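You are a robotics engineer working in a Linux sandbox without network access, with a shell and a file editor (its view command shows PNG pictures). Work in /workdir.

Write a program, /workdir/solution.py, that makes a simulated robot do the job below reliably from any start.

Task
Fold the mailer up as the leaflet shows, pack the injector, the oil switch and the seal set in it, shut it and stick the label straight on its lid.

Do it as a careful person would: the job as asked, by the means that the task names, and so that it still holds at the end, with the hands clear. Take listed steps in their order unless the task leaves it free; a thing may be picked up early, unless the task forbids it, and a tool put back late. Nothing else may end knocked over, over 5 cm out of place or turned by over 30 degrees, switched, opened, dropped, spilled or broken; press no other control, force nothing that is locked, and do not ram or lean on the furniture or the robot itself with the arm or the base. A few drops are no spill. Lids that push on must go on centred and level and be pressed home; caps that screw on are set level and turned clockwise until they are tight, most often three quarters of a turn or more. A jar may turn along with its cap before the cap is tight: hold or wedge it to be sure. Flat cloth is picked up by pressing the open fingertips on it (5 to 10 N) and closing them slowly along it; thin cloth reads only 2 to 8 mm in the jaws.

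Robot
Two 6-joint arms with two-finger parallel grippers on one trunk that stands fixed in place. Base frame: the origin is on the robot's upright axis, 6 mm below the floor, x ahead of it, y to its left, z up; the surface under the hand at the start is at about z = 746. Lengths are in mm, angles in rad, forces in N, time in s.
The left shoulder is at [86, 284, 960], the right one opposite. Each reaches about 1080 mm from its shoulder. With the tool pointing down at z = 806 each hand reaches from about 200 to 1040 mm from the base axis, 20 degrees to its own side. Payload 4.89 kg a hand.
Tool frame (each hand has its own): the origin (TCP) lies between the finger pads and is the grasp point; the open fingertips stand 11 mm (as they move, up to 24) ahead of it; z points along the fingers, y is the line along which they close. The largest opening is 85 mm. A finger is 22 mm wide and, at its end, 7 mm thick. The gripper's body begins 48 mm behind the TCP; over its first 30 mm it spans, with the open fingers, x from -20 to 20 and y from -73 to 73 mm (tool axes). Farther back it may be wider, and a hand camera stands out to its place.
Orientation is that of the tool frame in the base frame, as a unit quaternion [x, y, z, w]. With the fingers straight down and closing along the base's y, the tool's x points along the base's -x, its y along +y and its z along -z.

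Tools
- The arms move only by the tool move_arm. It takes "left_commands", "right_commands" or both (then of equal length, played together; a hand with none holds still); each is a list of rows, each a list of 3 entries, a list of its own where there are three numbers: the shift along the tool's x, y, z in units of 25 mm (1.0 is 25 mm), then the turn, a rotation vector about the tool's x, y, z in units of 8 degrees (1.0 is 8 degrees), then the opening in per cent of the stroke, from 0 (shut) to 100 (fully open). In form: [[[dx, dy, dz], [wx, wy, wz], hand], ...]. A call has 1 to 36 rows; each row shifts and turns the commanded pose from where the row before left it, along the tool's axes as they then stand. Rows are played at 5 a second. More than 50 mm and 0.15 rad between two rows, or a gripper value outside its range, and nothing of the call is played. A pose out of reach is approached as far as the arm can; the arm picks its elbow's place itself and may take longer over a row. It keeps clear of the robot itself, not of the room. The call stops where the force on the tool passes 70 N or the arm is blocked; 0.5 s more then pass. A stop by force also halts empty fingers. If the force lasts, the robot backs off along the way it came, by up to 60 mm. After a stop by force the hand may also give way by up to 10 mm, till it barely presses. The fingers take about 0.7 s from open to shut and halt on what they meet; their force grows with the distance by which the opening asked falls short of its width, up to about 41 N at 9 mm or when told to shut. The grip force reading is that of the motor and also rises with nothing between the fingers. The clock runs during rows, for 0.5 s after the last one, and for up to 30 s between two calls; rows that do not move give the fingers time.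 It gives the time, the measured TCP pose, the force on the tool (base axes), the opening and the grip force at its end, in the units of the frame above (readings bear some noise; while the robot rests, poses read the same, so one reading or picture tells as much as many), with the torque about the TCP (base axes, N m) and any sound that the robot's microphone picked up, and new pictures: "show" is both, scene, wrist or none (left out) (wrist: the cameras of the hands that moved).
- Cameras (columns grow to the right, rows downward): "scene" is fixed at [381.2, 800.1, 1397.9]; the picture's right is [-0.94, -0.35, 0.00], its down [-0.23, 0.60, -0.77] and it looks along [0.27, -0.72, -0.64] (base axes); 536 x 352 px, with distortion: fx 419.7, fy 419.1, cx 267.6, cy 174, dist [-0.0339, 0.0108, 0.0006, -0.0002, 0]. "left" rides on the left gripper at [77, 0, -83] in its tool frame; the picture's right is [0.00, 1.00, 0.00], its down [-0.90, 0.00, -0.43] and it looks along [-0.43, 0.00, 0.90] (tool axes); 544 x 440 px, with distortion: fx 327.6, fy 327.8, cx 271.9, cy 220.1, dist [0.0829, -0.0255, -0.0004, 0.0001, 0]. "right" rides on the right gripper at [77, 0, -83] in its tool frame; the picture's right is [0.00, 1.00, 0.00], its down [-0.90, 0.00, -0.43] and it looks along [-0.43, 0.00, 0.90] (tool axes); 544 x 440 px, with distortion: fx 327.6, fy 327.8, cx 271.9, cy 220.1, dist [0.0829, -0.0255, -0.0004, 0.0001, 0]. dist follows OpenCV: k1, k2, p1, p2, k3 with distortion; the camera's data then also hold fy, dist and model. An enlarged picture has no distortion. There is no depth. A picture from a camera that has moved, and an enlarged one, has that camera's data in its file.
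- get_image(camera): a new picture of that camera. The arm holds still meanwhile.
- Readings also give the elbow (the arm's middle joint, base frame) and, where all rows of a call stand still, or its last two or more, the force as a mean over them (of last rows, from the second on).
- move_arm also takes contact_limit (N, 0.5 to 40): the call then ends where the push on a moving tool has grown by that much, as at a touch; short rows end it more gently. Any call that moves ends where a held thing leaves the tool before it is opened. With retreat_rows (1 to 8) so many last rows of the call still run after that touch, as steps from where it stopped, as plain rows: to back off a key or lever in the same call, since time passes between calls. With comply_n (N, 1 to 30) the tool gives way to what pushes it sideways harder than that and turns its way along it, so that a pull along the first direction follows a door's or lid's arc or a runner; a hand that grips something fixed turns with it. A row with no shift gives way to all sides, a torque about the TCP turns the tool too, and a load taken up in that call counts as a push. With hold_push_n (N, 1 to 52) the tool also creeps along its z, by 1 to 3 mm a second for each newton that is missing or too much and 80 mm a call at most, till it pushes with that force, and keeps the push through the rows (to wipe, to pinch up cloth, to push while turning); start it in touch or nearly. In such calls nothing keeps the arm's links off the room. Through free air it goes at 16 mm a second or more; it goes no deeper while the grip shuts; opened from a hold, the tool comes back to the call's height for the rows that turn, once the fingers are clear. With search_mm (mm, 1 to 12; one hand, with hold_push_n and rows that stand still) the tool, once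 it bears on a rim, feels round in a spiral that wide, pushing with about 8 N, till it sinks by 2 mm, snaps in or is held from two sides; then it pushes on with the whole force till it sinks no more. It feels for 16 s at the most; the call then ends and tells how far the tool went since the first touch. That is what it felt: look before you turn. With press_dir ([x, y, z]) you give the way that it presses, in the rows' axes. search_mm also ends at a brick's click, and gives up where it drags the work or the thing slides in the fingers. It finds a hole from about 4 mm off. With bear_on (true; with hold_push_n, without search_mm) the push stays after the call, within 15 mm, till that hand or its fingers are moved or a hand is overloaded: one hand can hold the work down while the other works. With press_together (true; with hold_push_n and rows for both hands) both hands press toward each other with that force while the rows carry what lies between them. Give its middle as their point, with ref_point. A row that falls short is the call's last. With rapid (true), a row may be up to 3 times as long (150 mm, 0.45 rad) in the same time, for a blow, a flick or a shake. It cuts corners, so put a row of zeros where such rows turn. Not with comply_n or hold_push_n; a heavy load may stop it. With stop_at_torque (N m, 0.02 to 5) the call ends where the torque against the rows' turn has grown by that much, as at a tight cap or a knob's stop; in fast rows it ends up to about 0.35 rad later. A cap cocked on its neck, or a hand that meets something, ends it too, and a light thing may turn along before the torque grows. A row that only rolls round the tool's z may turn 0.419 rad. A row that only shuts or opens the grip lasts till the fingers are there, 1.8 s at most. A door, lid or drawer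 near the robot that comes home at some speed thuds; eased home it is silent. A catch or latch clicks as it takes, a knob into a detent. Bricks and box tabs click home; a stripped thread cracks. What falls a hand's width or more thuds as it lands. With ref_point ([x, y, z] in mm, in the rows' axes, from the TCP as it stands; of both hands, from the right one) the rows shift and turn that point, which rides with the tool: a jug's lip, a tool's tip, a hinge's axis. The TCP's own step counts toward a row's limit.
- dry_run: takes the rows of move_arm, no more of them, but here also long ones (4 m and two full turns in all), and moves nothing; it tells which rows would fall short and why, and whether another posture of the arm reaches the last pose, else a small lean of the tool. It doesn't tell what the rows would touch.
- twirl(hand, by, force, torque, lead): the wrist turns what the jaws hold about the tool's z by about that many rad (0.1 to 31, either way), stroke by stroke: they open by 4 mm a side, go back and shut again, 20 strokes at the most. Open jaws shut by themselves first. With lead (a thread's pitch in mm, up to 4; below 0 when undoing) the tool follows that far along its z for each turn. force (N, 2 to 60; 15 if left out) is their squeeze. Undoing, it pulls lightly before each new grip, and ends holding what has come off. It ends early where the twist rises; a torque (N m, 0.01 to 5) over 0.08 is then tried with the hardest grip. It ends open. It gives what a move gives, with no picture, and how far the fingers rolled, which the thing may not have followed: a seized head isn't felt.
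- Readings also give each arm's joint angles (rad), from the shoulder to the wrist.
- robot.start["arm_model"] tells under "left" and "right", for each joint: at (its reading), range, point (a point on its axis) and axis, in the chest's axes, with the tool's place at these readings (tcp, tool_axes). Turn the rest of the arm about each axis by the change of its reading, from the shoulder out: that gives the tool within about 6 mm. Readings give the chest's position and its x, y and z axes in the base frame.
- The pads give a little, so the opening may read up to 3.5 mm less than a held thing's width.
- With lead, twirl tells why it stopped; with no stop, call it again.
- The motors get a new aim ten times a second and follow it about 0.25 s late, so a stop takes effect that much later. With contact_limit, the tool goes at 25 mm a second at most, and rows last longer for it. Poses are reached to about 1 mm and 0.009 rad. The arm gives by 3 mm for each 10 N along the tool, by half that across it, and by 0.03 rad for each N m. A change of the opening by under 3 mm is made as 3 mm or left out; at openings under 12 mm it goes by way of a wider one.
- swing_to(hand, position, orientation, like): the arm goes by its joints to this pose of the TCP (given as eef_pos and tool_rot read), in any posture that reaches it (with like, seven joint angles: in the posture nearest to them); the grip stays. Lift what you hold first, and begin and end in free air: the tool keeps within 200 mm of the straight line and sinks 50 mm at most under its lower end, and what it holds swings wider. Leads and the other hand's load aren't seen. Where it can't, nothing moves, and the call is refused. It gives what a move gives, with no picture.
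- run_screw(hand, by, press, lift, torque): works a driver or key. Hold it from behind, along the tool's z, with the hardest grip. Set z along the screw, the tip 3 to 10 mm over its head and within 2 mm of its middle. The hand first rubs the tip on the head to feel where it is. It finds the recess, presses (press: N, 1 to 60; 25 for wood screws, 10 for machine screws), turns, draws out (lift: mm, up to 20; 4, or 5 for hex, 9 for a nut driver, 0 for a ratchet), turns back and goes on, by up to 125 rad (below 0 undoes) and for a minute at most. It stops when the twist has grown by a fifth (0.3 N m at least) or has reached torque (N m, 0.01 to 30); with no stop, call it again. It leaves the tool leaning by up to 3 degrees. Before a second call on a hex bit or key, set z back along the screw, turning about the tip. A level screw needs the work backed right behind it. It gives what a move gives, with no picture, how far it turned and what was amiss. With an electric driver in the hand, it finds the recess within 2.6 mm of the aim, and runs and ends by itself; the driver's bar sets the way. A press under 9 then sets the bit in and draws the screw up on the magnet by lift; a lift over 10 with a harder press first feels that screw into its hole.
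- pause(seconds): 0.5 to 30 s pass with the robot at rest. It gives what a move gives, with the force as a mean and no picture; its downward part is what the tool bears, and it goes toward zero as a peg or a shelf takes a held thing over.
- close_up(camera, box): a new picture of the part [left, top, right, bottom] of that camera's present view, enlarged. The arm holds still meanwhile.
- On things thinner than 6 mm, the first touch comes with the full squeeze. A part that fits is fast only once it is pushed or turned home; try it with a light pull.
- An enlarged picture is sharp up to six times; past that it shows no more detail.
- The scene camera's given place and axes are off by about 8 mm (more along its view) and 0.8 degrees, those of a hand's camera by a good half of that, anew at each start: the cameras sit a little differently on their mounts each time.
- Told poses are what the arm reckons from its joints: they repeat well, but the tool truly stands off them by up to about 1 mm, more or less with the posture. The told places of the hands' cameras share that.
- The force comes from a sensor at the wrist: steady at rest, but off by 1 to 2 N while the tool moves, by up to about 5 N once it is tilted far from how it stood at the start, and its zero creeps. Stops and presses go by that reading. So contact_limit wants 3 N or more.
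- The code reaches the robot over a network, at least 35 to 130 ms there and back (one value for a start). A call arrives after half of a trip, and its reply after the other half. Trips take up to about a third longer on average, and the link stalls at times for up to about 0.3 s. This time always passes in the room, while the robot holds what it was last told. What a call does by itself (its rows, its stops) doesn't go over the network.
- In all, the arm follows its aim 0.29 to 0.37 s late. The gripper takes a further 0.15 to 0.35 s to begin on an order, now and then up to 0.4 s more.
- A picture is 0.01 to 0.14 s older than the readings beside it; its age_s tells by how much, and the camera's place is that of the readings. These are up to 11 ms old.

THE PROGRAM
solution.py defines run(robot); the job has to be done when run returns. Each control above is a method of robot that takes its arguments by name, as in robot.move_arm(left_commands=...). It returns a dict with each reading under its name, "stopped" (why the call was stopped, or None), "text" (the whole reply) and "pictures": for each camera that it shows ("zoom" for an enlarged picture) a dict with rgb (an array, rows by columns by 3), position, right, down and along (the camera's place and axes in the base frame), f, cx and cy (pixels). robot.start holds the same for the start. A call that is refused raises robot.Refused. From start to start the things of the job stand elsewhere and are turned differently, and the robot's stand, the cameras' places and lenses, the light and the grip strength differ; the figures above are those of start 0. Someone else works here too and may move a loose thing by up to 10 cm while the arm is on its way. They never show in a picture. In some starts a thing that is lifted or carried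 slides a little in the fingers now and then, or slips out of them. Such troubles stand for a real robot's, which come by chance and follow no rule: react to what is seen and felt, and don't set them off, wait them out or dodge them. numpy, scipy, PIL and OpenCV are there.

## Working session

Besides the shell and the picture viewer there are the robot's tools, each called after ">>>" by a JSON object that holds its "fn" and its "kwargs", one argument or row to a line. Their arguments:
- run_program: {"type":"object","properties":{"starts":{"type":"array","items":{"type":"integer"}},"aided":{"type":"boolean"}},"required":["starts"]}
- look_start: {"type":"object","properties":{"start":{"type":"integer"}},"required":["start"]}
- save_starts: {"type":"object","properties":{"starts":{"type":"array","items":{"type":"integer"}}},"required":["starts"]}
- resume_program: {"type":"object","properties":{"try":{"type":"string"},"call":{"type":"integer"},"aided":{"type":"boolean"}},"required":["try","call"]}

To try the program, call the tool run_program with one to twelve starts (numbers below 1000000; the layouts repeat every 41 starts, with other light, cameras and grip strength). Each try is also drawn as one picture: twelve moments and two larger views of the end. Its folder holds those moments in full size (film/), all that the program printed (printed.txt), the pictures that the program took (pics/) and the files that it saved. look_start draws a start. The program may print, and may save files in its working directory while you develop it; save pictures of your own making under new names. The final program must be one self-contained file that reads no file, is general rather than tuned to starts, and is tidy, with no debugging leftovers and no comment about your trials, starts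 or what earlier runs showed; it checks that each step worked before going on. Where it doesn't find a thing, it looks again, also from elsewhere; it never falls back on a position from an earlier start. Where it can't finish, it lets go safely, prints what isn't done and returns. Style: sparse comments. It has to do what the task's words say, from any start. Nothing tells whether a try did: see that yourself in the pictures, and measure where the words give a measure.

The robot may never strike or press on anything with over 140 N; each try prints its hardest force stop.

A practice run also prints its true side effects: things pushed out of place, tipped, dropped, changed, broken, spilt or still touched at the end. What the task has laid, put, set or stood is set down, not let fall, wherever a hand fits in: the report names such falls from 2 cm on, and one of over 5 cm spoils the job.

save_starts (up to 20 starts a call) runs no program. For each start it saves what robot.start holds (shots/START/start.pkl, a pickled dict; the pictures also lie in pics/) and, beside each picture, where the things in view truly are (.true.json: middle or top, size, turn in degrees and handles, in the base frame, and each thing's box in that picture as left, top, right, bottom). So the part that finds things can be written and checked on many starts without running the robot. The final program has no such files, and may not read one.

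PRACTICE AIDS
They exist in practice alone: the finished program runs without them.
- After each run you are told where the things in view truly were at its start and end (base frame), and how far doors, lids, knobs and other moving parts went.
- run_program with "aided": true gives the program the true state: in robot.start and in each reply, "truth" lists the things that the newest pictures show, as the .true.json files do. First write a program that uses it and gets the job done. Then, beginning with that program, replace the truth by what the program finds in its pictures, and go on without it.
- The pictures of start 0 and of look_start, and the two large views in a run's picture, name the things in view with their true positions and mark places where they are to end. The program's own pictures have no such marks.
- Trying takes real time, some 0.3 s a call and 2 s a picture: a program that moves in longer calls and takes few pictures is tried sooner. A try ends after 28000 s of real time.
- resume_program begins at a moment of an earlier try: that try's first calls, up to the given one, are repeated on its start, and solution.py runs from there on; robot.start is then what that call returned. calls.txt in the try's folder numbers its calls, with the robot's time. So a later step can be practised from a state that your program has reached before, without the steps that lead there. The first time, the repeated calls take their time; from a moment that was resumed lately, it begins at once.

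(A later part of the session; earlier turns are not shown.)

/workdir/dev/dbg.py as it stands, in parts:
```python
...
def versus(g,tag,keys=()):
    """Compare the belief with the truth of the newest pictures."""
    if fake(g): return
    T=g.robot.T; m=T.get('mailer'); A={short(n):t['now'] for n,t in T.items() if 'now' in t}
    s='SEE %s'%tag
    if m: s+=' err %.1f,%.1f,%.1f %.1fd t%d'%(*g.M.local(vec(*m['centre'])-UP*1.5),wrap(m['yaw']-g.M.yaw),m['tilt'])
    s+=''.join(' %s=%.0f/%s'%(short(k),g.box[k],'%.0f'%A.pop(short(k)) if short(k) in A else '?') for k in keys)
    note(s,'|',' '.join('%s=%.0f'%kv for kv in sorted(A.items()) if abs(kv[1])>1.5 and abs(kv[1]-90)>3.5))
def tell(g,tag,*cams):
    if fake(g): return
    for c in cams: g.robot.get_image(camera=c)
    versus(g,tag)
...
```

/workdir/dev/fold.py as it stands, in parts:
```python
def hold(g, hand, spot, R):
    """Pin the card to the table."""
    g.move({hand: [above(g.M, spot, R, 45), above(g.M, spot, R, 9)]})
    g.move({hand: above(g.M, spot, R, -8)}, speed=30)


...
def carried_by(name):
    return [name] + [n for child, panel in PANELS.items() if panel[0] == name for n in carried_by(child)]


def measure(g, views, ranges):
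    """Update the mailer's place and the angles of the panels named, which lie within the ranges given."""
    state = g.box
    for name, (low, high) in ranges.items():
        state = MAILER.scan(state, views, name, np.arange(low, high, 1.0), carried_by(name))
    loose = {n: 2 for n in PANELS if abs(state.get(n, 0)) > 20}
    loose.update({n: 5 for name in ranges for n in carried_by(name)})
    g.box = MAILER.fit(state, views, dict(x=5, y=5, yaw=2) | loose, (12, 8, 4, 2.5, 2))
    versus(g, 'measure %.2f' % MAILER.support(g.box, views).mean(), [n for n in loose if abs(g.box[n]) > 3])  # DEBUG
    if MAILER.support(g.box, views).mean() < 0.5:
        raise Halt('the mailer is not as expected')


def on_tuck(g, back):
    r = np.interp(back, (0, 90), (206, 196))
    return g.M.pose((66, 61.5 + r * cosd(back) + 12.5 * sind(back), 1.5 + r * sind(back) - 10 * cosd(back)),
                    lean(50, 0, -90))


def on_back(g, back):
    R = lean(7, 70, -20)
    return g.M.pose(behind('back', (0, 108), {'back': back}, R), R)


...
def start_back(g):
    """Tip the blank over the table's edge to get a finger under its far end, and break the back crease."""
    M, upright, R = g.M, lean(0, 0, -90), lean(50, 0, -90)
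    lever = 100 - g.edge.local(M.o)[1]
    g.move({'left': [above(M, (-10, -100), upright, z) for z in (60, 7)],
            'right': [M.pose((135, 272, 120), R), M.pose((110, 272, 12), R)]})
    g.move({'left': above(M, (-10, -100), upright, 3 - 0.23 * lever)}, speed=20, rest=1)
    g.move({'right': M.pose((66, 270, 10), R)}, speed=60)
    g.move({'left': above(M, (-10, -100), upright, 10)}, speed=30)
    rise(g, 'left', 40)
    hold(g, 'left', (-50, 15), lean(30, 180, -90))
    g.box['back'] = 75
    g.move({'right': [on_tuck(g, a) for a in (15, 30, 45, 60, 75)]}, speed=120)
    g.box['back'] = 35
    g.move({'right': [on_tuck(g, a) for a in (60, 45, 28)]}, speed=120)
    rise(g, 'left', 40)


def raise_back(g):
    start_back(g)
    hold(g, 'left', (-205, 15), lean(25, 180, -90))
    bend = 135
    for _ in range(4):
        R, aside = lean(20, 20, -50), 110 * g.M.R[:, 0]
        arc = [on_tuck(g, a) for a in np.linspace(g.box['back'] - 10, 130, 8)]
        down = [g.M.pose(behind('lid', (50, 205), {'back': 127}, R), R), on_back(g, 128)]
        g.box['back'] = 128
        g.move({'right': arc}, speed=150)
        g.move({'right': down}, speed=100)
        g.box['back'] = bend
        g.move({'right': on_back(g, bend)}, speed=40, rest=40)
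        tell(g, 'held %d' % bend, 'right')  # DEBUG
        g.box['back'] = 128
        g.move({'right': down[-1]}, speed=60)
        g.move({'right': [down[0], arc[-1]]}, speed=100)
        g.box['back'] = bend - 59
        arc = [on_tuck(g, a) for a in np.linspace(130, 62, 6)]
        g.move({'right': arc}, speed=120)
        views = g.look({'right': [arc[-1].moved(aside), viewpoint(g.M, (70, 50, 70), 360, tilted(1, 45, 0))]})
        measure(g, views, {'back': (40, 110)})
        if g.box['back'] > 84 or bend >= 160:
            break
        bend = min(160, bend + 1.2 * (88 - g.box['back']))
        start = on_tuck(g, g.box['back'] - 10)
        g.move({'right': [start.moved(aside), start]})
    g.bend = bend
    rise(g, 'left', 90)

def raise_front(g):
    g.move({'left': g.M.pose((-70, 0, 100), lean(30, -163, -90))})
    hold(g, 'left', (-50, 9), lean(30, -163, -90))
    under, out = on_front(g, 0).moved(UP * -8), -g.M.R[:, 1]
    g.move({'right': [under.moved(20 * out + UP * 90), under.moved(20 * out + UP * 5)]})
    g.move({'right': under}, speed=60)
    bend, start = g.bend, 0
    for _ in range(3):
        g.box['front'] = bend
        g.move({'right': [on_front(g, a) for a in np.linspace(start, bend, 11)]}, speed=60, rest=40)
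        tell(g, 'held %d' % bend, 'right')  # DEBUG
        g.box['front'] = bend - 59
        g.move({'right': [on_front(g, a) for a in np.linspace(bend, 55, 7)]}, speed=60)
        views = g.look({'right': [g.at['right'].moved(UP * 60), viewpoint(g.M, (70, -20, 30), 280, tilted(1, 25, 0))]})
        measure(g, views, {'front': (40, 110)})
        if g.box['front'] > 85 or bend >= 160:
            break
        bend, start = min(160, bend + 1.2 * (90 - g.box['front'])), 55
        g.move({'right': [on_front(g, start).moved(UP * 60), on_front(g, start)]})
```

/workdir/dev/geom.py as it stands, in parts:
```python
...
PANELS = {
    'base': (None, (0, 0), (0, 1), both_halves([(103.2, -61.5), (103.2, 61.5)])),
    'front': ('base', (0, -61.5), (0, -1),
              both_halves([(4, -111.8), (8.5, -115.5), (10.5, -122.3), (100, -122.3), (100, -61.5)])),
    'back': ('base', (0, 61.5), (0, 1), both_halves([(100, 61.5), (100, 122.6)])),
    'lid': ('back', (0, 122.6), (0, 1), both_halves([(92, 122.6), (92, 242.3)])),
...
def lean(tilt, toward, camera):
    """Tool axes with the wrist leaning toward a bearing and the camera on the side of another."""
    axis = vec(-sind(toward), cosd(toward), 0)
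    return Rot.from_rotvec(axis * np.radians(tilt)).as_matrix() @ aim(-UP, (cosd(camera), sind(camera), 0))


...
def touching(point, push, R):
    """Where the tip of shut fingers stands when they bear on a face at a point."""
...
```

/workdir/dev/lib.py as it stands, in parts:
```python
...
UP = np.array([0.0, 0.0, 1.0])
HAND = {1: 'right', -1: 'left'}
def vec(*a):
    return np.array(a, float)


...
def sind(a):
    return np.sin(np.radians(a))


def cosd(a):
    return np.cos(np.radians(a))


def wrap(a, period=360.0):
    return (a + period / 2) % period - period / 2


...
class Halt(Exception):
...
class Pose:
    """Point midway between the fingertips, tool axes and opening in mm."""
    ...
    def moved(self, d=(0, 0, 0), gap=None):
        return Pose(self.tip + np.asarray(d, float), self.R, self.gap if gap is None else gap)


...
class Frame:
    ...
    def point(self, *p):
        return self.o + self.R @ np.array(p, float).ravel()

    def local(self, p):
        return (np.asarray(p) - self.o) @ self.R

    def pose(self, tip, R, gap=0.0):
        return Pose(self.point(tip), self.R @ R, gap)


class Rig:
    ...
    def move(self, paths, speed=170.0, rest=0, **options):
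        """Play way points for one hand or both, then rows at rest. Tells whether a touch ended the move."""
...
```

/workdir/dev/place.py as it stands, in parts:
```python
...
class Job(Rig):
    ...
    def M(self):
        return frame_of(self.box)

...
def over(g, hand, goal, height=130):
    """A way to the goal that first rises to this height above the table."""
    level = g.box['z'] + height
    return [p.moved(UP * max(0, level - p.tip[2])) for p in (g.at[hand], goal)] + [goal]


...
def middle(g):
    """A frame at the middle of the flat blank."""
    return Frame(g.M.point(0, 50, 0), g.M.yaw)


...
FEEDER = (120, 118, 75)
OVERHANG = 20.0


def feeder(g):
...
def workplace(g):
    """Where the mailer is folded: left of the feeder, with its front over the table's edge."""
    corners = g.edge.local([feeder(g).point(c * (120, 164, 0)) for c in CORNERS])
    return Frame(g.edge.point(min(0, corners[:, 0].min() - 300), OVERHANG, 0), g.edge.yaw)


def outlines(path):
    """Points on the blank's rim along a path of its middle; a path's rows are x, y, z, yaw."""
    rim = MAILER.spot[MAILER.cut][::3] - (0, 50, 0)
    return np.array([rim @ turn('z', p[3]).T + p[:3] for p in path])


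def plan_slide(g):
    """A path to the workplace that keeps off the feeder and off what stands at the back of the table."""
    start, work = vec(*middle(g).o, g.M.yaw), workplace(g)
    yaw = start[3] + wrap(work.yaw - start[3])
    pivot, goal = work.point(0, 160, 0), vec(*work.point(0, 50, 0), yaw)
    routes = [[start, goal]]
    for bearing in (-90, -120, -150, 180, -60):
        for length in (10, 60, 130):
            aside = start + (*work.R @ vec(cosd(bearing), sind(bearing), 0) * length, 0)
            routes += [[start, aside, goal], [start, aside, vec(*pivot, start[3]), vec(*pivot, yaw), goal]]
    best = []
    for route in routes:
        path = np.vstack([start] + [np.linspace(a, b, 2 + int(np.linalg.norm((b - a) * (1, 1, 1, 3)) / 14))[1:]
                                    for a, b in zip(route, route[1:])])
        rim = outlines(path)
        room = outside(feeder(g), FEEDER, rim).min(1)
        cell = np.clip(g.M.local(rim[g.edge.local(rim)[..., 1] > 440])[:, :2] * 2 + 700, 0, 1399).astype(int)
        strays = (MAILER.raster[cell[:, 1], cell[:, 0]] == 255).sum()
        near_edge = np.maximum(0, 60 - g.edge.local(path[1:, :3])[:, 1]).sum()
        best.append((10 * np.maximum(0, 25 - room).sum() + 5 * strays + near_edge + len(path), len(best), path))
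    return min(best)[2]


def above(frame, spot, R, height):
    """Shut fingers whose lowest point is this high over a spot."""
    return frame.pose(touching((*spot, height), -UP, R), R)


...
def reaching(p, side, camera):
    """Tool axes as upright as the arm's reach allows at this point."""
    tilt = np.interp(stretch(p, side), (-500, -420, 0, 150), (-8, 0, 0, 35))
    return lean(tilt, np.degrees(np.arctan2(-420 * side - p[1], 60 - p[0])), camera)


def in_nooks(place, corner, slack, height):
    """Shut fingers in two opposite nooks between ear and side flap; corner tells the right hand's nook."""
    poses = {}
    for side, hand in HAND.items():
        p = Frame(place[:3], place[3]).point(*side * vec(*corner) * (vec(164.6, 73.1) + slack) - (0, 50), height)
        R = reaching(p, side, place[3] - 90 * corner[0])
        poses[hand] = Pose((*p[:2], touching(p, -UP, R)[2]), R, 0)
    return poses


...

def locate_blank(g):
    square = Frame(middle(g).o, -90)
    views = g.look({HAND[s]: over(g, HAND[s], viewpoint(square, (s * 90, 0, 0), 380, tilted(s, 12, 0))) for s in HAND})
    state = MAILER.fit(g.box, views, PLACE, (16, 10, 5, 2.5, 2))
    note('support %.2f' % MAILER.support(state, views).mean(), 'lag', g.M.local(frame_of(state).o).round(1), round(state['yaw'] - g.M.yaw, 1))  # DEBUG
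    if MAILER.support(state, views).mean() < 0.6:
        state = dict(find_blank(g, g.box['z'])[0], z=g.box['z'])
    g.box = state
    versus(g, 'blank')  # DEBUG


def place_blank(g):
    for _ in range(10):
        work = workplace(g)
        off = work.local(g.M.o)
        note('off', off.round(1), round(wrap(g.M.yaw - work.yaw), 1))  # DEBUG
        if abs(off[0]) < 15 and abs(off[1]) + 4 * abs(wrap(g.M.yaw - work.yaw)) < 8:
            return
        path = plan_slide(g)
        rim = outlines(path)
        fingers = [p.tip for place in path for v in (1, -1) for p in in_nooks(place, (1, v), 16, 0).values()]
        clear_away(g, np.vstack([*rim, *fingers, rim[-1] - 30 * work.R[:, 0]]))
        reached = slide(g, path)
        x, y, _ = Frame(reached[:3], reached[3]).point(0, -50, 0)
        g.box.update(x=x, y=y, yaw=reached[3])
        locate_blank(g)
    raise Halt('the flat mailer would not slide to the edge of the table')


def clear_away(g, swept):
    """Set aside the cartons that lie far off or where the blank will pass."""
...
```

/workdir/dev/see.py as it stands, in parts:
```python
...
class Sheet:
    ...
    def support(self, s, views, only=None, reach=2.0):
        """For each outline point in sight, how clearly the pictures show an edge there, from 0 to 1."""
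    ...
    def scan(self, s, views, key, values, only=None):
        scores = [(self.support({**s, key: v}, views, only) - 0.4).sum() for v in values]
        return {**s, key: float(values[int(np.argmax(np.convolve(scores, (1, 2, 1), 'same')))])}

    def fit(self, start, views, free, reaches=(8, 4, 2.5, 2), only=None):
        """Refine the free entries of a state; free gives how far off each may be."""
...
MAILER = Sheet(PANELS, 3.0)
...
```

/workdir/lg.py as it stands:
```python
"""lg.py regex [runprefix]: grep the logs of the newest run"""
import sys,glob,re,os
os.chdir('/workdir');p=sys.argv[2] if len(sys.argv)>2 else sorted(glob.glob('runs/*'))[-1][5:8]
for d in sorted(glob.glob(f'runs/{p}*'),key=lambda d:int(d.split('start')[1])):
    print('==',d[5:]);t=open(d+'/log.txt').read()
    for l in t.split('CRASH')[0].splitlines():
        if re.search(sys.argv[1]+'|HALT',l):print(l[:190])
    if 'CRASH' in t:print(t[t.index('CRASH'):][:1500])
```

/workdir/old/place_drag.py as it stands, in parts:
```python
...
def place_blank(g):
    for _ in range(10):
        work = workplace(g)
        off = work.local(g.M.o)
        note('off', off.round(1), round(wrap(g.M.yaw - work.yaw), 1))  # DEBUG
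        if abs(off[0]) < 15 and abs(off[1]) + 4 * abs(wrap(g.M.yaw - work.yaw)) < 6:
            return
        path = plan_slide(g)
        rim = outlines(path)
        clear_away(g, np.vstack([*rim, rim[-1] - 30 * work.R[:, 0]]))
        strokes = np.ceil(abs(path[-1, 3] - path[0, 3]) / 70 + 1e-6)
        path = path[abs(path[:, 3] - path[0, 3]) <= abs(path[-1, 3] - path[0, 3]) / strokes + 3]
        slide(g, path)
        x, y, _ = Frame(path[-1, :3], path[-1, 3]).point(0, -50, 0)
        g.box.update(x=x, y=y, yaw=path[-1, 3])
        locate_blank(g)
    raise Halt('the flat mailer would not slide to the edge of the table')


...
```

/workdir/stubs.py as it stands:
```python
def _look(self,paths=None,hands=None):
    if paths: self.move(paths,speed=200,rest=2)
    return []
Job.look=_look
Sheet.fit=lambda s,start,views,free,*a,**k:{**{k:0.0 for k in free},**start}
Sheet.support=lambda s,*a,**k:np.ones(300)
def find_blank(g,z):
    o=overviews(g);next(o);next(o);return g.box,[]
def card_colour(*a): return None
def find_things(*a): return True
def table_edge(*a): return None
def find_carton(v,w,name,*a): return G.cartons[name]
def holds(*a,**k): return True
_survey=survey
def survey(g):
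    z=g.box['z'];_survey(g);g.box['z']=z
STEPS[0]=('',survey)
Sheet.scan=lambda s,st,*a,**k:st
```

>>> {"fn": "run_program", "kwargs": {
  "starts": [1,2,16,18,21],
  "aided": true
}}

```text
start 1: the program ran to its end; ended at 159 s after 109 calls; force stops 0; side effects: none; picture: runs/029_start1/film.png
truly, at the start (base frame, mm): mailer middle [692.0, -164.0, 746.0], turned -131.0 degrees; injector middle [944.0, 180.0, 755.0], turned -68.0 degrees; mailer inside top [695.0, -167.0, 747.0], turned -131.0 degrees; oil switch middle [758.0, 341.0, 760.0], turned 47.0 degrees; seal set middle [708.0, 181.0, 755.0], turned -27.0 degrees; label middle [693.0, -453.0, 819.0], turned -123.0 degrees; mailer right back ear middle [678.0, -320.0, 746.0], turned to 0.0 degrees (shut 90.0, open 0.0); mailer right outer wall middle [604.0, -266.0, 746.0], turned to 0.0 degrees (shut 90.0, open 0.0); mailer right wall top middle [582.0, -292.0, 746.0], turned to 0.0 degrees (shut 90.0, open 0.0); mailer right inner wall middle [561.0, -317.0, 746.0], turned to 0.0 degrees (shut 90.0, open 0.0); label feeder middle [724.0, -473.0, 782.0], turned -123.0 degrees; mailer right lid wing middle [756.0, -371.0, 746.0], turned to 0.0 degrees (shut 90.0, open 0.0); mailer back wall middle [762.0, -224.0, 746.0], turned to -0.0 degrees (shut 90.0, open 0.0); mailer right front ear middle [540.0, -202.0, 746.0], turned to -0.0 degrees (shut 90.0, open 0.0); mailer lid middle [830.0, -283.0, 746.0], turned to -0.0 degrees (shut 90.0, open 0.0); mailer front wall middle [622.0, -105.0, 746.0], turned to 0.0 degrees (shut 90.0, open 0.0)
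truly, at the end (base frame, mm): mailer middle [567.0, -1.0, 746.0], turned -96.0 degrees; injector middle [904.0, 277.0, 755.0], turned -68.0 degrees; mailer inside top [571.0, -2.0, 747.0], turned -96.0 degrees; oil switch middle [758.0, 341.0, 760.0], turned 47.0 degrees; seal set middle [656.0, 384.0, 755.0], turned -27.0 degrees; label middle [693.0, -453.0, 819.0], turned -123.0 degrees; mailer right back ear middle [644.0, -137.0, 746.0], turned to 0.0 degrees (shut 90.0, open 0.0); mailer left wall top middle [584.0, 166.0, 746.0], turned to -0.0 degrees (shut 90.0, open 0.0); mailer left outer wall middle [580.0, 132.0, 746.0], turned to 0.0 degrees (shut 90.0, open 0.0); mailer left back ear middle [670.0, 116.0, 746.0], turned to 0.0 degrees (shut 90.0, open 0.0); mailer left inner wall middle [587.0, 199.0, 746.0], turned to 0.0 degrees (shut 90.0, open 0.0); mailer right outer wall middle [553.0, -135.0, 746.0], turned to -0.0 degrees (shut 90.0, open 0.0); mailer right wall top middle [550.0, -168.0, 746.0], turned to 0.0 degrees (shut 90.0, open 0.0); mailer right inner wall middle [547.0, -201.0, 746.0], turned to 0.0 degrees (shut 90.0, open 0.0); mailer right lid wing middle [738.0, -134.0, 746.0], turned to 0.0 degrees (shut 90.0, open 0.0); mailer left front ear middle [489.0, 134.0, 746.0], turned to -0.1 degrees (shut 90.0, open 0.0)
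truly, parts that move: mailer right back ear turns from 90 (shut) to 0 (open) degrees: 0 at the start, 0 to 0.1 on the way, 0 at the end; mailer right outer wall turns from 90 (shut) to 0 (open) degrees: 0 at the start, 0 to 0 on the way, -0 at the end; mailer right wall top turns from 90 (shut) to 0 (open) degrees: 0 at the start, 0 to 0 on the way, 0 at the end; mailer right inner wall turns from 90 (shut) to 0 (open) degrees: 0 at the start, 0 to 0 on the way, 0 at the end; mailer right lid wing turns from 90 (shut) to 0 (open) degrees: 0 at the start, 0 to 0 on the way, 0 at the end; mailer back wall turns from 90 (shut) to 0 (open) degrees: -0 at the start, -0 to -0 on the way, -0 at the end; mailer right front ear turns from 90 (shut) to 0 (open) degrees: -0 at the start, -0 to -0 on the way, 0 at the end; mailer lid turns from 90 (shut) to 0 (open) degrees: -0 at the start, -0 to -0 on the way, 0 at the end

start 2: the program ran to its end; ended at 179 s after 121 calls; force stops 0; side effects: none; picture: runs/029_start2/film.png
truly, at the start (base frame, mm): mailer middle [715.0, 6.0, 733.0], turned -156.0 degrees; injector middle [722.0, 340.0, 743.0], turned -135.0 degrees; mailer inside top [717.0, 2.0, 735.0], turned -156.0 degrees; oil switch middle [499.0, 153.0, 748.0], turned 175.0 degrees; seal set middle [562.0, 248.0, 743.0], turned -53.0 degrees; label middle [690.0, -412.0, 807.0], turned -90.0 degrees; mailer right inner wall middle [531.0, -75.0, 733.0], turned to 0.0 degrees (shut 90.0, open 0.0); mailer right wall top middle [561.0, -62.0, 733.0], turned to 0.0 degrees (shut 90.0, open 0.0); mailer right back ear middle [635.0, -128.0, 733.0], turned to 0.0 degrees (shut 90.0, open 0.0); mailer right outer wall middle [593.0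, -48.0, 733.0], turned to 0.0 degrees (shut 90.0, open 0.0); mailer right lid wing middle [684.0, -209.0, 733.0], turned to 0.0 degrees (shut 90.0, open 0.0); mailer right front ear middle [562.0, 38.0, 733.0], turned to -0.0 degrees (shut 90.0, open 0.0); mailer back wall middle [752.0, -79.0, 733.0], turned to -0.0 degrees (shut 90.0, open 0.0); mailer front wall middle [679.0, 90.0, 733.0], turned to 0.0 degrees (shut 90.0, open 0.0); mailer lid middle [788.0, -162.0, 733.0], turned to -0.0 degrees (shut 90.0, open 0.0); mailer left front ear middle [796.0, 140.0, 733.0], turned to -0.0 degrees (shut 90.0, open 0.0)
truly, at the end (base frame, mm): mailer middle [449.0, 1.0, 733.0], turned -92.0 degrees; injector middle [722.0, 340.0, 743.0], turned -135.0 degrees; mailer inside top [453.0, 0.0, 735.0], turned -92.0 degrees; oil switch middle [515.0, 421.0, 748.0], turned 174.0 degrees; seal set middle [574.0, 315.0, 743.0], turned -53.0 degrees; label middle [690.0, -412.0, 807.0], turned -90.0 degrees; mailer right back ear middle [535.0, -130.0, 733.0], turned to 0.0 degrees (shut 90.0, open 0.0); mailer left back ear middle [545.0, 124.0, 733.0], turned to 0.0 degrees (shut 90.0, open 0.0); mailer left wall top middle [456.0, 168.0, 733.0], turned to -0.0 degrees (shut 90.0, open 0.0); mailer left outer wall middle [454.0, 134.0, 733.0], turned to 0.0 degrees (shut 90.0, open 0.0); mailer right outer wall middle [444.0, -133.0, 733.0], turned to -0.0 degrees (shut 90.0, open 0.0); mailer right wall top middle [443.0, -167.0, 733.0], turned to 0.0 degrees (shut 90.0, open 0.0); mailer left inner wall middle [457.0, 202.0, 733.0], turned to 0.0 degrees (shut 90.0, open 0.0); mailer right inner wall middle [442.0, -200.0, 733.0], turned to 0.0 degrees (shut 90.0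, open 0.0); mailer right lid wing middle [628.0, -121.0, 733.0], turned to 0.0 degrees (shut 90.0, open 0.0); mailer left lid wing middle [637.0, 108.0, 733.0], turned to 0.0 degrees (shut 90.0, open 0.0)
truly, parts that move: mailer right inner wall turns from 90 (shut) to 0 (open) degrees: 0 at the start, 0 to 0 on the way, 0 at the end; mailer right wall top turns from 90 (shut) to 0 (open) degrees: 0 at the start, 0 to 0 on the way, 0 at the end; mailer right back ear turns from 90 (shut) to 0 (open) degrees: 0 at the start, 0 to 0 on the way, 0 at the end; mailer right outer wall turns from 90 (shut) to 0 (open) degrees: 0 at the start, 0 to 0 on the way, -0 at the end; mailer right lid wing turns from 90 (shut) to 0 (open) degrees: 0 at the start, 0 to 0 on the way, 0 at the end; mailer right front ear turns from 90 (shut) to 0 (open) degrees: -0 at the start, -0 to -0 on the way, 0 at the end; mailer back wall turns from 90 (shut) to 0 (open) degrees: -0 at the start, -0 to -0 on the way, -0 at the end; mailer front wall turns from 90 (shut) to 0 (open) degrees: 0 at the start, -0.1 to 0 on the way, -0.1 at the end

start 16: the program ran to its end; ended at 190 s after 121 calls; force stops 0; side effects: none; picture: runs/029_start16/film.png
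truly, at the start (base frame, mm): mailer middle [742.0, 115.0, 750.0], turned 124.0 degrees; injector middle [841.0, 352.0, 760.0], turned 13.0 degrees; mailer inside top [739.0, 113.0, 752.0], turned 124.0 degrees; oil switch middle [677.0, 372.0, 765.0], turned 125.0 degrees; seal set middle [560.0, 373.0, 760.0], turned -92.0 degrees; label middle [541.0, -235.0, 824.0], turned -119.0 degrees; mailer left lid wing middle [653.0, -82.0, 750.0], turned to 0.0 degrees (shut 90.0, open 0.0); mailer left back ear middle [737.0, -41.0, 750.0], turned to 0.0 degrees (shut 90.0, open 0.0); mailer lid middle [590.0, 14.0, 750.0], turned to -0.0 degrees (shut 90.0, open 0.0); label feeder middle [574.0, -253.0, 786.0], turned -119.0 degrees; mailer tuck flap middle [518.0, -34.0, 750.0], turned to -0.0 degrees (shut 90.0, open 0.0); mailer back wall middle [665.0, 64.0, 750.0], turned to -0.0 degrees (shut 90.0, open 0.0); mailer right inner wall middle [631.0, 282.0, 750.0], turned to 0.0 degrees (shut 90.0, open 0.0); mailer right wall top middle [649.0, 255.0, 750.0], turned to 0.0 degrees (shut 90.0, open 0.0); mailer left outer wall middle [816.0, 3.0, 750.0], turned to 0.0 degrees (shut 90.0, open 0.0); mailer left wall top middle [835.0, -25.0, 750.0], turned to 0.0 degrees (shut 90.0, open 0.0)
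truly, at the end (base frame, mm): mailer middle [447.0, 147.0, 750.0], turned -96.0 degrees; injector middle [841.0, 352.0, 760.0], turned 13.0 degrees; mailer inside top [450.0, 147.0, 752.0], turned -96.0 degrees; oil switch middle [694.0, 402.0, 765.0], turned 125.0 degrees; seal set middle [563.0, 471.0, 760.0], turned -92.0 degrees; label middle [541.0, -235.0, 824.0], turned -119.0 degrees; mailer right back ear middle [523.0, 11.0, 750.0], turned to -0.0 degrees (shut 90.0, open 0.0); mailer left wall top middle [465.0, 314.0, 750.0], turned to 0.0 degrees (shut 90.0, open 0.0); mailer left outer wall middle [461.0, 280.0, 750.0], turned to 0.0 degrees (shut 90.0, open 0.0); mailer left back ear middle [551.0, 264.0, 750.0], turned to 0.0 degrees (shut 90.0, open 0.0); mailer left inner wall middle [469.0, 347.0, 750.0], turned to 0.0 degrees (shut 90.0, open 0.0); mailer right outer wall middle [432.0, 14.0, 750.0], turned to 0.0 degrees (shut 90.0, open 0.0); mailer right wall top middle [428.0, -20.0, 750.0], turned to 0.1 degrees (shut 90.0, open 0.0); mailer right inner wall middle [424.0, -53.0, 750.0], turned to 0.0 degrees (shut 90.0, open 0.0); mailer right lid wing middle [616.0, 13.0, 750.0], turned to 0.0 degrees (shut 90.0, open 0.0); mailer left front ear middle [370.0, 284.0, 750.0], turned to -0.3 degrees (shut 90.0, open 0.0)
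truly, parts that move: mailer left lid wing turns from 90 (shut) to 0 (open) degrees: 0 at the start, 0 to 0.1 on the way, 0.1 at the end; mailer left back ear turns from 90 (shut) to 0 (open) degrees: 0 at the start, 0 to 0 on the way, 0 at the end; mailer lid turns from 90 (shut) to 0 (open) degrees: -0 at the start, -0 to -0 on the way, 0 at the end; mailer tuck flap turns from 90 (shut) to 0 (open) degrees: -0 at the start, -0 to -0 on the way, 0 at the end; mailer back wall turns from 90 (shut) to 0 (open) degrees: -0 at the start, -0 to -0 on the way, -0 at the end; mailer right inner wall turns from 90 (shut) to 0 (open) degrees: 0 at the start, 0 to 0 on the way, 0 at the end; mailer right wall top turns from 90 (shut) to 0 (open) degrees: 0 at the start, 0 to 0.1 on the way, 0.1 at the end; mailer left outer wall turns from 90 (shut) to 0 (open) degrees: 0 at the start, 0 to 0 on the way, 0 at the end

start 18: the program ran to its end; ended at 168 s after 109 calls; force stops 0; side effects: none; picture: runs/029_start18/film.png
truly, at the start (base frame, mm): mailer middle [848.0, -88.0, 747.0], turned 93.0 degrees; injector middle [763.0, 232.0, 757.0], turned -153.0 degrees; mailer inside top [844.0, -88.0, 749.0], turned 93.0 degrees; oil switch middle [640.0, 178.0, 762.0], turned -64.0 degrees; seal set middle [710.0, 345.0, 757.0], turned 47.0 degrees; label middle [932.0, -395.0, 821.0], turned -81.0 degrees; mailer left lid wing middle [671.0, -213.0, 747.0], turned to 0.0 degrees (shut 90.0, open 0.0); mailer tuck flap middle [579.0, -104.0, 747.0], turned to -0.0 degrees (shut 90.0, open 0.0); mailer left back ear middle [765.0, -220.0, 747.0], turned to 0.0 degrees (shut 90.0, open 0.0); mailer lid middle [666.0, -99.0, 747.0], turned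 to -0.0 degrees (shut 90.0, open 0.0); mailer back wall middle [756.0, -93.0, 747.0], turned to -0.0 degrees (shut 90.0, open 0.0); mailer left wall top middle [858.0, -255.0, 747.0], turned to 0.0 degrees (shut 90.0, open 0.0); mailer left inner wall middle [860.0, -289.0, 747.0], turned to 0.0 degrees (shut 90.0, open 0.0); mailer left outer wall middle [856.0, -222.0, 747.0], turned to 0.0 degrees (shut 90.0, open 0.0); mailer right lid wing middle [658.0, 15.0, 747.0], turned to 0.0 degrees (shut 90.0, open 0.0); mailer right back ear middle [750.0, 34.0, 747.0], turned to 0.0 degrees (shut 90.0, open 0.0)
truly, at the end (base frame, mm): mailer middle [597.0, 0.0, 747.0], turned -93.0 degrees; injector middle [821.0, 295.0, 757.0], turned -153.0 degrees; mailer inside top [601.0, 0.0, 749.0], turned -93.0 degrees; oil switch middle [674.0, 463.0, 762.0], turned -64.0 degrees; seal set middle [710.0, 345.0, 757.0], turned 47.0 degrees; label middle [932.0, -395.0, 821.0], turned -81.0 degrees; mailer right back ear middle [681.0, -132.0, 748.0], turned to 0.3 degrees (shut 90.0, open 0.0); mailer left back ear middle [694.0, 123.0, 747.0], turned to 0.0 degrees (shut 90.0, open 0.0); mailer left wall top middle [605.0, 168.0, 747.0], turned to 0.0 degrees (shut 90.0, open 0.0); mailer left outer wall middle [603.0, 134.0, 747.0], turned to 0.0 degrees (shut 90.0, open 0.0); mailer right outer wall middle [590.0, -134.0, 747.0], turned to 0.0 degrees (shut 90.0, open 0.0); mailer right wall top middle [589.0, -168.0, 747.0], turned to -0.0 degrees (shut 90.0, open 0.0); mailer left inner wall middle [607.0, 201.0, 747.0], turned to 0.0 degrees (shut 90.0, open 0.0); mailer right inner wall middle [587.0, -201.0, 747.0], turned to 0.0 degrees (shut 90.0, open 0.0);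 mailer right lid wing middle [775.0, -124.0, 747.0], turned to 0.0 degrees (shut 90.0, open 0.0); mailer left lid wing middle [786.0, 105.0, 747.0], turned to 0.0 degrees (shut 90.0, open 0.0)
truly, parts that move: mailer left lid wing turns from 90 (shut) to 0 (open) degrees: 0 at the start, 0 to 0 on the way, 0 at the end; mailer tuck flap turns from 90 (shut) to 0 (open) degrees: -0 at the start, -0 to -0 on the way, 0 at the end; mailer left back ear turns from 90 (shut) to 0 (open) degrees: 0 at the start, 0 to 0 on the way, 0 at the end; mailer lid turns from 90 (shut) to 0 (open) degrees: -0 at the start, -0 to -0 on the way, 0 at the end; mailer back wall turns from 90 (shut) to 0 (open) degrees: -0 at the start, -0 to -0 on the way, -0 at the end; mailer left wall top turns from 90 (shut) to 0 (open) degrees: 0 at the start, 0 to 0 on the way, 0 at the end; mailer left inner wall turns from 90 (shut) to 0 (open) degrees: 0 at the start, 0 to 0 on the way, 0 at the end; mailer left outer wall turns from 90 (shut) to 0 (open) degrees: 0 at the start, 0 to 0 on the way, 0 at the end

start 21: the program ran to its end; ended at 165 s after 87 calls; force stops 0; side effects: sk mailer is still touched; picture: runs/029_start21/film.png
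truly, at the start (base frame, mm): mailer middle [715.0, 86.0, 735.0], turned -105.0 degrees; injector middle [881.0, 350.0, 744.0], turned -52.0 degrees; mailer inside top [718.0, 85.0, 736.0], turned -105.0 degrees; oil switch middle [975.0, 455.0, 749.0], turned 34.0 degrees; seal set middle [660.0, 366.0, 744.0], turned -56.0 degrees; label middle [801.0, -289.0, 808.0], turned -69.0 degrees; mailer right front ear middle [594.0, -13.0, 735.0], turned to -0.0 degrees (shut 90.0, open 0.0); mailer right inner wall middle [662.0, -108.0, 735.0], turned to 0.0 degrees (shut 90.0, open 0.0); mailer right wall top middle [671.0, -76.0, 735.0], turned to 0.0 degrees (shut 90.0, open 0.0); mailer right outer wall middle [680.0, -43.0, 735.0], turned to 0.0 degrees (shut 90.0, open 0.0); mailer right back ear middle [769.0, -60.0, 735.0], turned to 0.0 degrees (shut 90.0, open 0.0); mailer left front ear middle [660.0, 233.0, 735.0], turned to -0.0 degrees (shut 90.0, open 0.0); mailer front wall middle [626.0, 110.0, 735.0], turned to 0.0 degrees (shut 90.0, open 0.0); mailer left inner wall middle [767.0, 281.0, 735.0], turned to 0.0 degrees (shut 90.0, open 0.0); mailer left wall top middle [758.0, 249.0, 735.0], turned to 0.0 degrees (shut 90.0, open 0.0); mailer left outer wall middle [749.0, 216.0, 735.0], turned to 0.0 degrees (shut 90.0, open 0.0)
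truly, at the end (base frame, mm): mailer middle [622.0, 83.0, 735.0], turned -75.0 degrees; injector middle [881.0, 350.0, 744.0], turned -52.0 degrees; mailer inside top [626.0, 84.0, 736.0], turned -75.0 degrees; oil switch middle [911.0, 488.0, 749.0], turned 34.0 degrees; seal set middle [692.0, 403.0, 744.0], turned -57.0 degrees; label middle [801.0, -289.0, 808.0], turned -69.0 degrees; mailer left outer wall middle [587.0, 213.0, 735.0], turned to 0.1 degrees (shut 90.0, open 0.0); mailer front wall middle [552.0, 64.0, 763.0], turned to 68.8 degrees (shut 90.0, open 0.0); mailer back wall middle [708.0, 106.0, 748.0], turned to 24.9 degrees (shut 90.0, open 0.0); mailer left front ear middle [519.0, 187.0, 762.0], turned to -0.1 degrees (shut 90.0, open 0.0); mailer left back ear middle [674.0, 229.0, 747.0], turned to 0.4 degrees (shut 90.0, open 0.0); mailer left wall top middle [578.0, 245.0, 735.0], turned to -0.2 degrees (shut 90.0, open 0.0); mailer left inner wall middle [570.0, 277.0, 735.0], turned to 0.2 degrees (shut 90.0, open 0.0); mailer lid middle [788.0, 128.0, 786.0], turned to -0.2 degrees (shut 90.0, open 0.0); mailer left lid wing middle [759.0, 239.0, 786.0], turned to 0.0 degrees (shut 90.0, open 0.0); mailer right front ear middle [586.0, -59.0, 762.0], turned to -0.2 degrees (shut 90.0, open 0.0)
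truly, parts that move: mailer right front ear turns from 90 (shut) to 0 (open) degrees: -0 at the start, -0.2 to -0 on the way, -0.2 at the end; mailer right inner wall turns from 90 (shut) to 0 (open) degrees: 0 at the start, -0.3 to 0 on the way, -0.3 at the end; mailer right wall top turns from 90 (shut) to 0 (open) degrees: 0 at the start, -0.4 to 0 on the way, -0.2 at the end; mailer right outer wall turns from 90 (shut) to 0 (open) degrees: 0 at the start, 0 to 0.6 on the way, 0.2 at the end; mailer right back ear turns from 90 (shut) to 0 (open) degrees: 0 at the start, 0 to 0 on the way, -0 at the end; mailer left front ear turns from 90 (shut) to 0 (open) degrees: -0 at the start, -1 to -0 on the way, -0.1 at the end; mailer front wall turns from 90 (shut) to 0 (open) degrees: 0 at the start, -0.4 to 117.8 on the way, 68.8 at the end; mailer left inner wall turns from 90 (shut) to 0 (open) degrees: 0 at the start, 0 to 0.2 on the way, 0.2 at the end
```

```bash
cd /workdir && python3 lg.py '^(support|grip)' | awk '/==/{n=0} n++<8' | cut -c1-70 | paste - - - - ; python3 lg.py . 029_start21 | sed -n '/^support/,$p' | cut -c1-130 | head -60; python3 lg.py . 029_start1 | grep -B7 -m2 '^support' | tail -8
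```

```text
== 029_start1	grip 44.4 7.2	grip 46.8 10.5	support 1.00 lag [-0.2  9.2  0. ] -2.7
support 1.00 lag [0.2 7.6 0. ] -2.4	support 1.00 lag [-0.   6.9  0. ] -2.3	support 1.00 lag [-0.1  6.4  0. ] -2.3	support 1.00 lag [-0.   5.9  0. ] -2.2
== 029_start2	grip 44.4 14.0	grip 35.6 12.5	grip 35.6 13.9
support 0.99 lag [-2.7  8.6  0. ] -0.9	support 0.99 lag [0.2 4.9 0. ] -1.7	support 0.99 lag [-0.1  4.4  0. ] -1.8	support 0.99 lag [-0.3  4.2  0. ] -1.8
== 029_start16	grip 44.5 10.0	grip 44.5 9.3	grip 35.6 10.3
support 0.99 lag [-3.7 -2.4  0. ] -1.0	support 1.00 lag [-0.5  5.2  0. ] -3.2	support 1.00 lag [-0.6  5.1  0. ] -2.9	support 0.99 lag [-0.4  4.9  0. ] -2.8
== 029_start18	grip 45.6 11.8	grip 35.5 10.8	support 0.99 lag [-2.9 -2.2  0. ] -1.0
support 0.99 lag [0.2 6.2 0. ] -2.1	support 0.99 lag [-0.1  5.9  0. ] -2.0	support 0.99 lag [-0.4  5.6  0. ] -1.9	support 1.00 lag [-0.7  5.   0. ] -1.8
== 029_start21	grip 36.5 15.6	grip 44.0 12.6	support 0.99 lag [0.4 8.6 0. ] -3.0
support 0.99 lag [ 1.3 -0.3  0. ] 0.5	HALT the mailer is not as expected		
support 0.99 lag [0.4 8.6 0. ] -3.0
SEE blank err 0.6,0.9,0.4 -0.1d t0 | 
off [0.4 8.6 0. ] -3.0
t=73.5 | r 172,-81,13 e 0,-1,1 F 0,0,1 g 0.0 | l -171,79,12 e 1,-1,0 F 0,0,0 g 0.0
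t=74.7 | r 172,-81,0 e 0,-1,1 F 1,0,1 g 0.0 | l -171,79,0 e 1,-1,1 F 0,-1,3 g 0.0
t=76.6 | r 169,-75,0 e 0,-1,0 F 1,0,1 g 0.0 | l -169,55,0 e 0,-1,1 F -2,1,3 g 0.0
t=77.9 | r 176,-80,41 e 0,0,0 F 0,0,0 g 0.0 | l -175,61,41 e 0,-1,0 F 0,1,0 g 0.0
t=80.9 | r 146,45,261 e 0,-1,0 F 0,0,0 g 0.0 | l -143,77,262 e 0,0,0 F 0,0,-1 g 0.0
support 0.99 lag [ 1.3 -0.3  0. ] 0.5
SEE blank err -0.2,0.7,0.4 0.4d t0 | 
off [ 1.3 -0.3  0. ] 0.5
STAGE raise_back 50 t=81
t=84.5 | l -9,-101,8 e 1,-1,1 F 0,1,0 g 0.0 | r 110,272,12 e 0,0,0 F 3,-1,-1 g 0.0
t=86.7 | l -9,-101,-13 e 1,-1,2 F 0,1,2 g 0.0
t=88.2 | r 67,269,9 e 1,-1,-1 F 3,0,0 g 0.0
t=90.0 | l -9,-101,12 e 1,-1,2 F 0,1,0 g 0.0
t=91.3 | l -10,-100,52 e 0,0,2 F 0,0,0 g 0.0
t=93.2 | l -43,14,14 e 0,-1,1 F 2,0,0 g 0.0
t=94.6 | l -43,15,4 e 0,0,8 F -1,-1,17 g 0.0
t=98.1 | r 66,124,190 e 0,-1,0 F 2,0,-1 g 0.0
t=100.7 | r 66,245,88 e 0,-1,0 F 2,0,-1 g 0.0
t=102.0 | l -43,14,37 e 0,-1,2 F 1,0,0 g 0.0
t=104.2 | l -198,14,14 e 0,-1,2 F 1,0,-1 g 0.0
t=105.5 | l -198,14,3 e 0,-1,8 F 1,-5,19 g 0.0
t=109.4 | r 67,-57,159 e 1,-2,1 F 2,-1,-1 g 0.0
t=112.8 | r -3,42,37 e 1,-2,0 F 1,1,1 g 0.0
t=120.7 | r -3,38,34 e 1,-2,1 F 1,0,0 g 0.0
t=122.5 | r -3,38,34 e 1,-2,1 F 1,0,0 g 0.0
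SEE held 135 err -2.3,-0.1,0.4 4.4d t0 | back=25
t=123.5 | r -3,43,37 e 1,-2,1 F 1,0,0 g 0.0
t=127.0 | r 67,-56,159 e 1,-1,1 F 3,-1,-1 g 0.0
t=129.9 | r 67,164,173 e 1,-2,1 F 2,-1,-1 g 0.0
t=133.4 | r 246,64,246 e 1,-1,1 F 2,-1,-1 g 0.0
SEE measure 0.67 err 0.3,-0.3,0.4 0.4d t0 back=103/25 | 
t=135.5 | l -194,27,86 e 0,-2,1 F 0,0,0 g 0.0
STAGE raise_front 73 t=136
t=137.2 | l -70,-1,101 e 0,-1,1 F 0,0,0 g 0.0
t=138.7 | l -43,14,15 e 0,0,2 F 1,0,1 g 0.0
t=140.1 | l -43,14,5 e 0,0,9 F 0,-3,16 g 0.0
t=144.4 | r 40,-145,-20 e 0,-1,0 F -1,1,2 g 0.0
t=145.6 | r 41,-125,-25 e 1,-1,1 F 0,0,2 g 0.0
t=153.5 | r 40,-40,34 e 0,-2,0 F -1,-4,1 g 0.0
t=157.9 | r 40,-40,34 e 0,-2,0 F -1,-4,1 g 0.0
SEE held 135 err 1.2,9.7,0.4 4.4d t0 | back=25 front=118
t=160.1 | r 40,-99,23 e 0,0,0 F 0,0,2 g 0.0
t=164.3 | r 141,8,183 e 0,-1,0 F 1,-1,-1 g 0.0
SEE measure 0.24 err -1.4,8.8,0.4 2.8d t0 front=89/69 back=103/25 | 
HALT the mailer is not as expected
SEE end err -1.4,8.8,0.4 2.8d t0 | back=25 front=69
SEE blank err 0.1,0.8,0.8 0.3d t0 | 
off [-0.2  9.2  0. ] -2.7
t=71.0 | r 171,80,12 e 0,0,0 F 0,-1,0 g 0.0 | l -171,-80,12 e 0,0,0 F 0,0,0 g 0.0
t=72.0 | r 171,80,0 e 0,0,1 F 0,-1,3 g 0.0 | l -171,-79,-2 e 0,1,-1 F 0,0,0 g 0.0
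t=73.7 | r 164,74,0 e 1,1,1 F 5,3,3 g 0.0 | l -162,-91,-2 e -1,0,-1 F -4,-1,0 g 0.0
t=75.0 | r 168,79,41 e 0,0,0 F 1,-1,0 g 0.0 | l -167,-97,40 e 0,0,-1 F 0,0,0 g 0.0
t=77.9 | r 145,70,262 e 0,0,1 F 1,-1,0 g 0.0 | l -146,52,260 e 0,0,-1 F 0,0,0 g 0.0
support 1.00 lag [0.2 7.6 0. ] -2.4
```

```bash
cd /workdir && python3 - <<'E'
s=open('dev/place.py').read()
a=s.index('def in_nooks');b=s.index('def locate_blank')
s=s[:a]+'''def fingers_at(place, spots, height):
    """Shut fingers of the right and the left hand at two spots beside the blank."""
    poses = {}
    for side, spot in zip(HAND, spots):
        p = Frame(place[:3], place[3]).point(spot[0], spot[1] - 50, height)
        R = reaching(p, side, place[3] - 90 * np.sign(spots[0][0]))
        poses[HAND[side]] = Pose((*p[:2], touching(p, -UP, R)[2]), R, 0)
    return poses


def shove(g, path, loose, snug):
    """Set the fingers down at the loose spots and push the blank along the path from the snug ones."""
    g.move({h: over(g, h, p) for h, p in fingers_at(path[0], loose, 12).items()})
    g.move(fingers_at(path[0], loose, -0.7), speed=35)
    steps = [fingers_at(p, snug, -0.7) for p in path]
    g.move({h: [s[h] for s in steps] for h in g.at}, speed=110 if len(path) > 4 else 25, rest=2)
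    g.move({h: [p, p.moved(UP * 40)] for h, p in fingers_at(path[-1], loose, 1).items()})
    x, y, _ = Frame(path[-1, :3], path[-1, 3]).point(0, -50, 0)
    g.box.update(x=x, y=y, yaw=path[-1, 3])


def slide(g, path):
    """Cage the blank by two opposite nooks between ear and side flap, and take it as far as one stroke goes."""
    def merit(nook):
        swing = abs(wrap(path[:, 3] + np.degrees(np.arctan2(nook[1], nook[0])) + 90))
        return np.cumprod(swing < 72).sum(), (path[0, 3] - path[-1, 3]) * nook.prod()

    nook = max((NOOK * (u, v) for u in (1, -1) for v in (1, -1)), key=merit)
    spots = np.array([nook, -nook])
    shove(g, path[:merit(nook)[0]], spots + 7 * np.sign(spots), spots + 3 * np.sign(spots))


def square_up(g, work):
    """Push each side flap by its edge to where it belongs."""
    ends = [np.sign(work.local(g.M.point(side * 185, 0, 0))[1]) for side in HAND]
    path = np.array([(*middle(g).o, g.M.yaw), (*work.point(0, 50, 0), g.M.yaw + wrap(work.yaw - g.M.yaw))])
    shove(g, path, *[[(side * 185, end * v) for side, end in zip(HAND, ends)] for v in (78, 69.3)])


'''+s[b:]
s=s.replace("OVERHANG = 20.0\n","OVERHANG = 20.0\nNOOK = vec(164.6, 73.1)\n")
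s=s.replace("vec(*work.point(0, 50, 0), yaw)","vec(*work.point(0, 60, 0), yaw)")
a=s.index("        path = plan_slide(g)\n");b=s.index("        locate_blank(g)\n    raise")
s=s[:a]+'''        if abs(off[0]) < 15 and abs(off[1]) + 3 * abs(wrap(g.M.yaw - work.yaw)) < 45:
            square_up(g, work)
        else:
            slide(g, path)
'''+s[b:]
s=s.replace("""        work = workplace(g)
        off =""","""        work, path = workplace(g), plan_slide(g)
        rim = outlines(path)
        fingers = [Frame(p[:3], p[3]).point(u, v, 0) for p in path for u in (-185, 185) for v in (-140, 40)]
        clear_away(g, np.vstack([*rim, *fingers, rim[-1] - 30 * work.R[:, 0]]))
        off =""").replace("4 * abs(wrap(g.M.yaw - work.yaw)) < 8","4 * abs(wrap(g.M.yaw - work.yaw)) < 6")
open('dev/place.py','w').write(s)

s=open('dev/fold.py').read()
s=s.replace("above(g.M, spot, R, -8)","above(g.M, spot, R, -13)")
a=s.index("    state = g.box\n    for name, (low");b=s.index("def on_tuck")
s=s[:a]+'''    moved = [n for name in ranges for n in carried_by(name)]
    state = MAILER.fit(g.box, views, dict(x=6, y=6, yaw=3), (16, 10, 5), [n for n in PANELS if n not in moved])
    for name, (low, high) in ranges.items():
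        state = MAILER.scan(state, views, name, np.arange(low, high, 1.0), carried_by(name))
    loose = {n: 2 for n in PANELS if abs(state.get(n, 0)) > 20} | {n: 5 for n in moved}
    g.box = MAILER.fit(state, views, dict(x=3, y=3, yaw=1) | loose, (8, 4, 2.5, 2))
    versus(g, 'measure %.2f' % MAILER.support(g.box, views, moved).mean(), [n for n in loose if abs(g.box[n]) > 3])  # DEBUG
    if MAILER.support(g.box, views, moved).mean() < 0.5:
        raise Halt('the mailer is not as expected')


'''+s[b:]
s=s.replace("""    return g.M.pose((66, 61.5 + r * cosd(back) + 12.5 * sind(back), 1.5 + r * sind(back) - 10 * cosd(back)),
                    lean(50, 0, -90))""","""    below = np.interp(back, (0, 60, 100), (26, 22, 10))
    return g.M.pose((62, 61.5 + r * cosd(back) + below * sind(back), r * sind(back) - below * cosd(back)),
                    lean(np.interp(back, (70, 130), (62, 40)), 0, 180))""").replace("(206, 196)","(210, 202)")
s=s.replace("lean(7, 70, -20)","lean(7, 70, 180)").replace("lean(20, 20, -50)","lean(20, 20, 180)").replace("lean(0, 0, -90), lean(50, 0, -90)","lean(0, 0, -90), lean(62, 0, 180)")
s=s.replace("(110, 272, 12)","(110, 272, 18)").replace("(66, 270, 10)","(62, 272, 17)").replace("0.23 * lever","0.31 * lever").replace("(60, 45, 28)","(60, 45, 25)")
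s=s.replace("{'back': (40, 110)}","{'back': (15, 110)}").replace("{'front': (40, 110)}","{'front': (15, 110)}")
s=s.replace("    g.box['back'] = 75\n","    tell(g, 'under', 'scene')  # DEBUG\n    g.box['back'] = 75\n")
open('dev/fold.py','w').write(s)
E
python3 off.py place_blank raise_front
```

```text
start_back:4<raise_back:1 r BODY/feeder 3 x1@0; r W3/things 3 x2@0; r W1/things -13 x4@90; r W2/things -16 x4@90; r FORE/things -6 x3@92
start_back:7<raise_back:1 r W2/things -30 x5@90; r W3/things 8 x1@0; r W1/things -23 x7@90; r FORE/things -19 x6@90
start_back:13<raise_back:1 r KNUCKLE/tuck 3 x29@7; r W1/things -11 x4@90; r W2/things -18 x4@90; r FORE/things -4 x3@90
raise_back:19 r KNUCKLE/tuck 2 x29@7
hold:2<raise_front:2 l SBOX/wing- 3 x29@25
hold:3<raise_front:2 l SBOX/wing- 4 x29@25
raise_front:4 r w1/TRUNK -4 x1@91; r w2/TRUNK -5 x1@91; r w3/TRUNK 7 x1@91
raise_front:5 r w1/TRUNK 3 x1@91; r w2/TRUNK 1 x1@91; r w3/TRUNK 10 x1@91
raise_front:9 r w2/TRUNK 8 x1@91
time [134, 163, 164, 159, 150, 177, 164, 164, 164, 133, 147, 165, 150, 162, 177, 164, 180, 148, 179, 132, 177, 160, 134, 162, 148, 164, 181, 181, 160]
```

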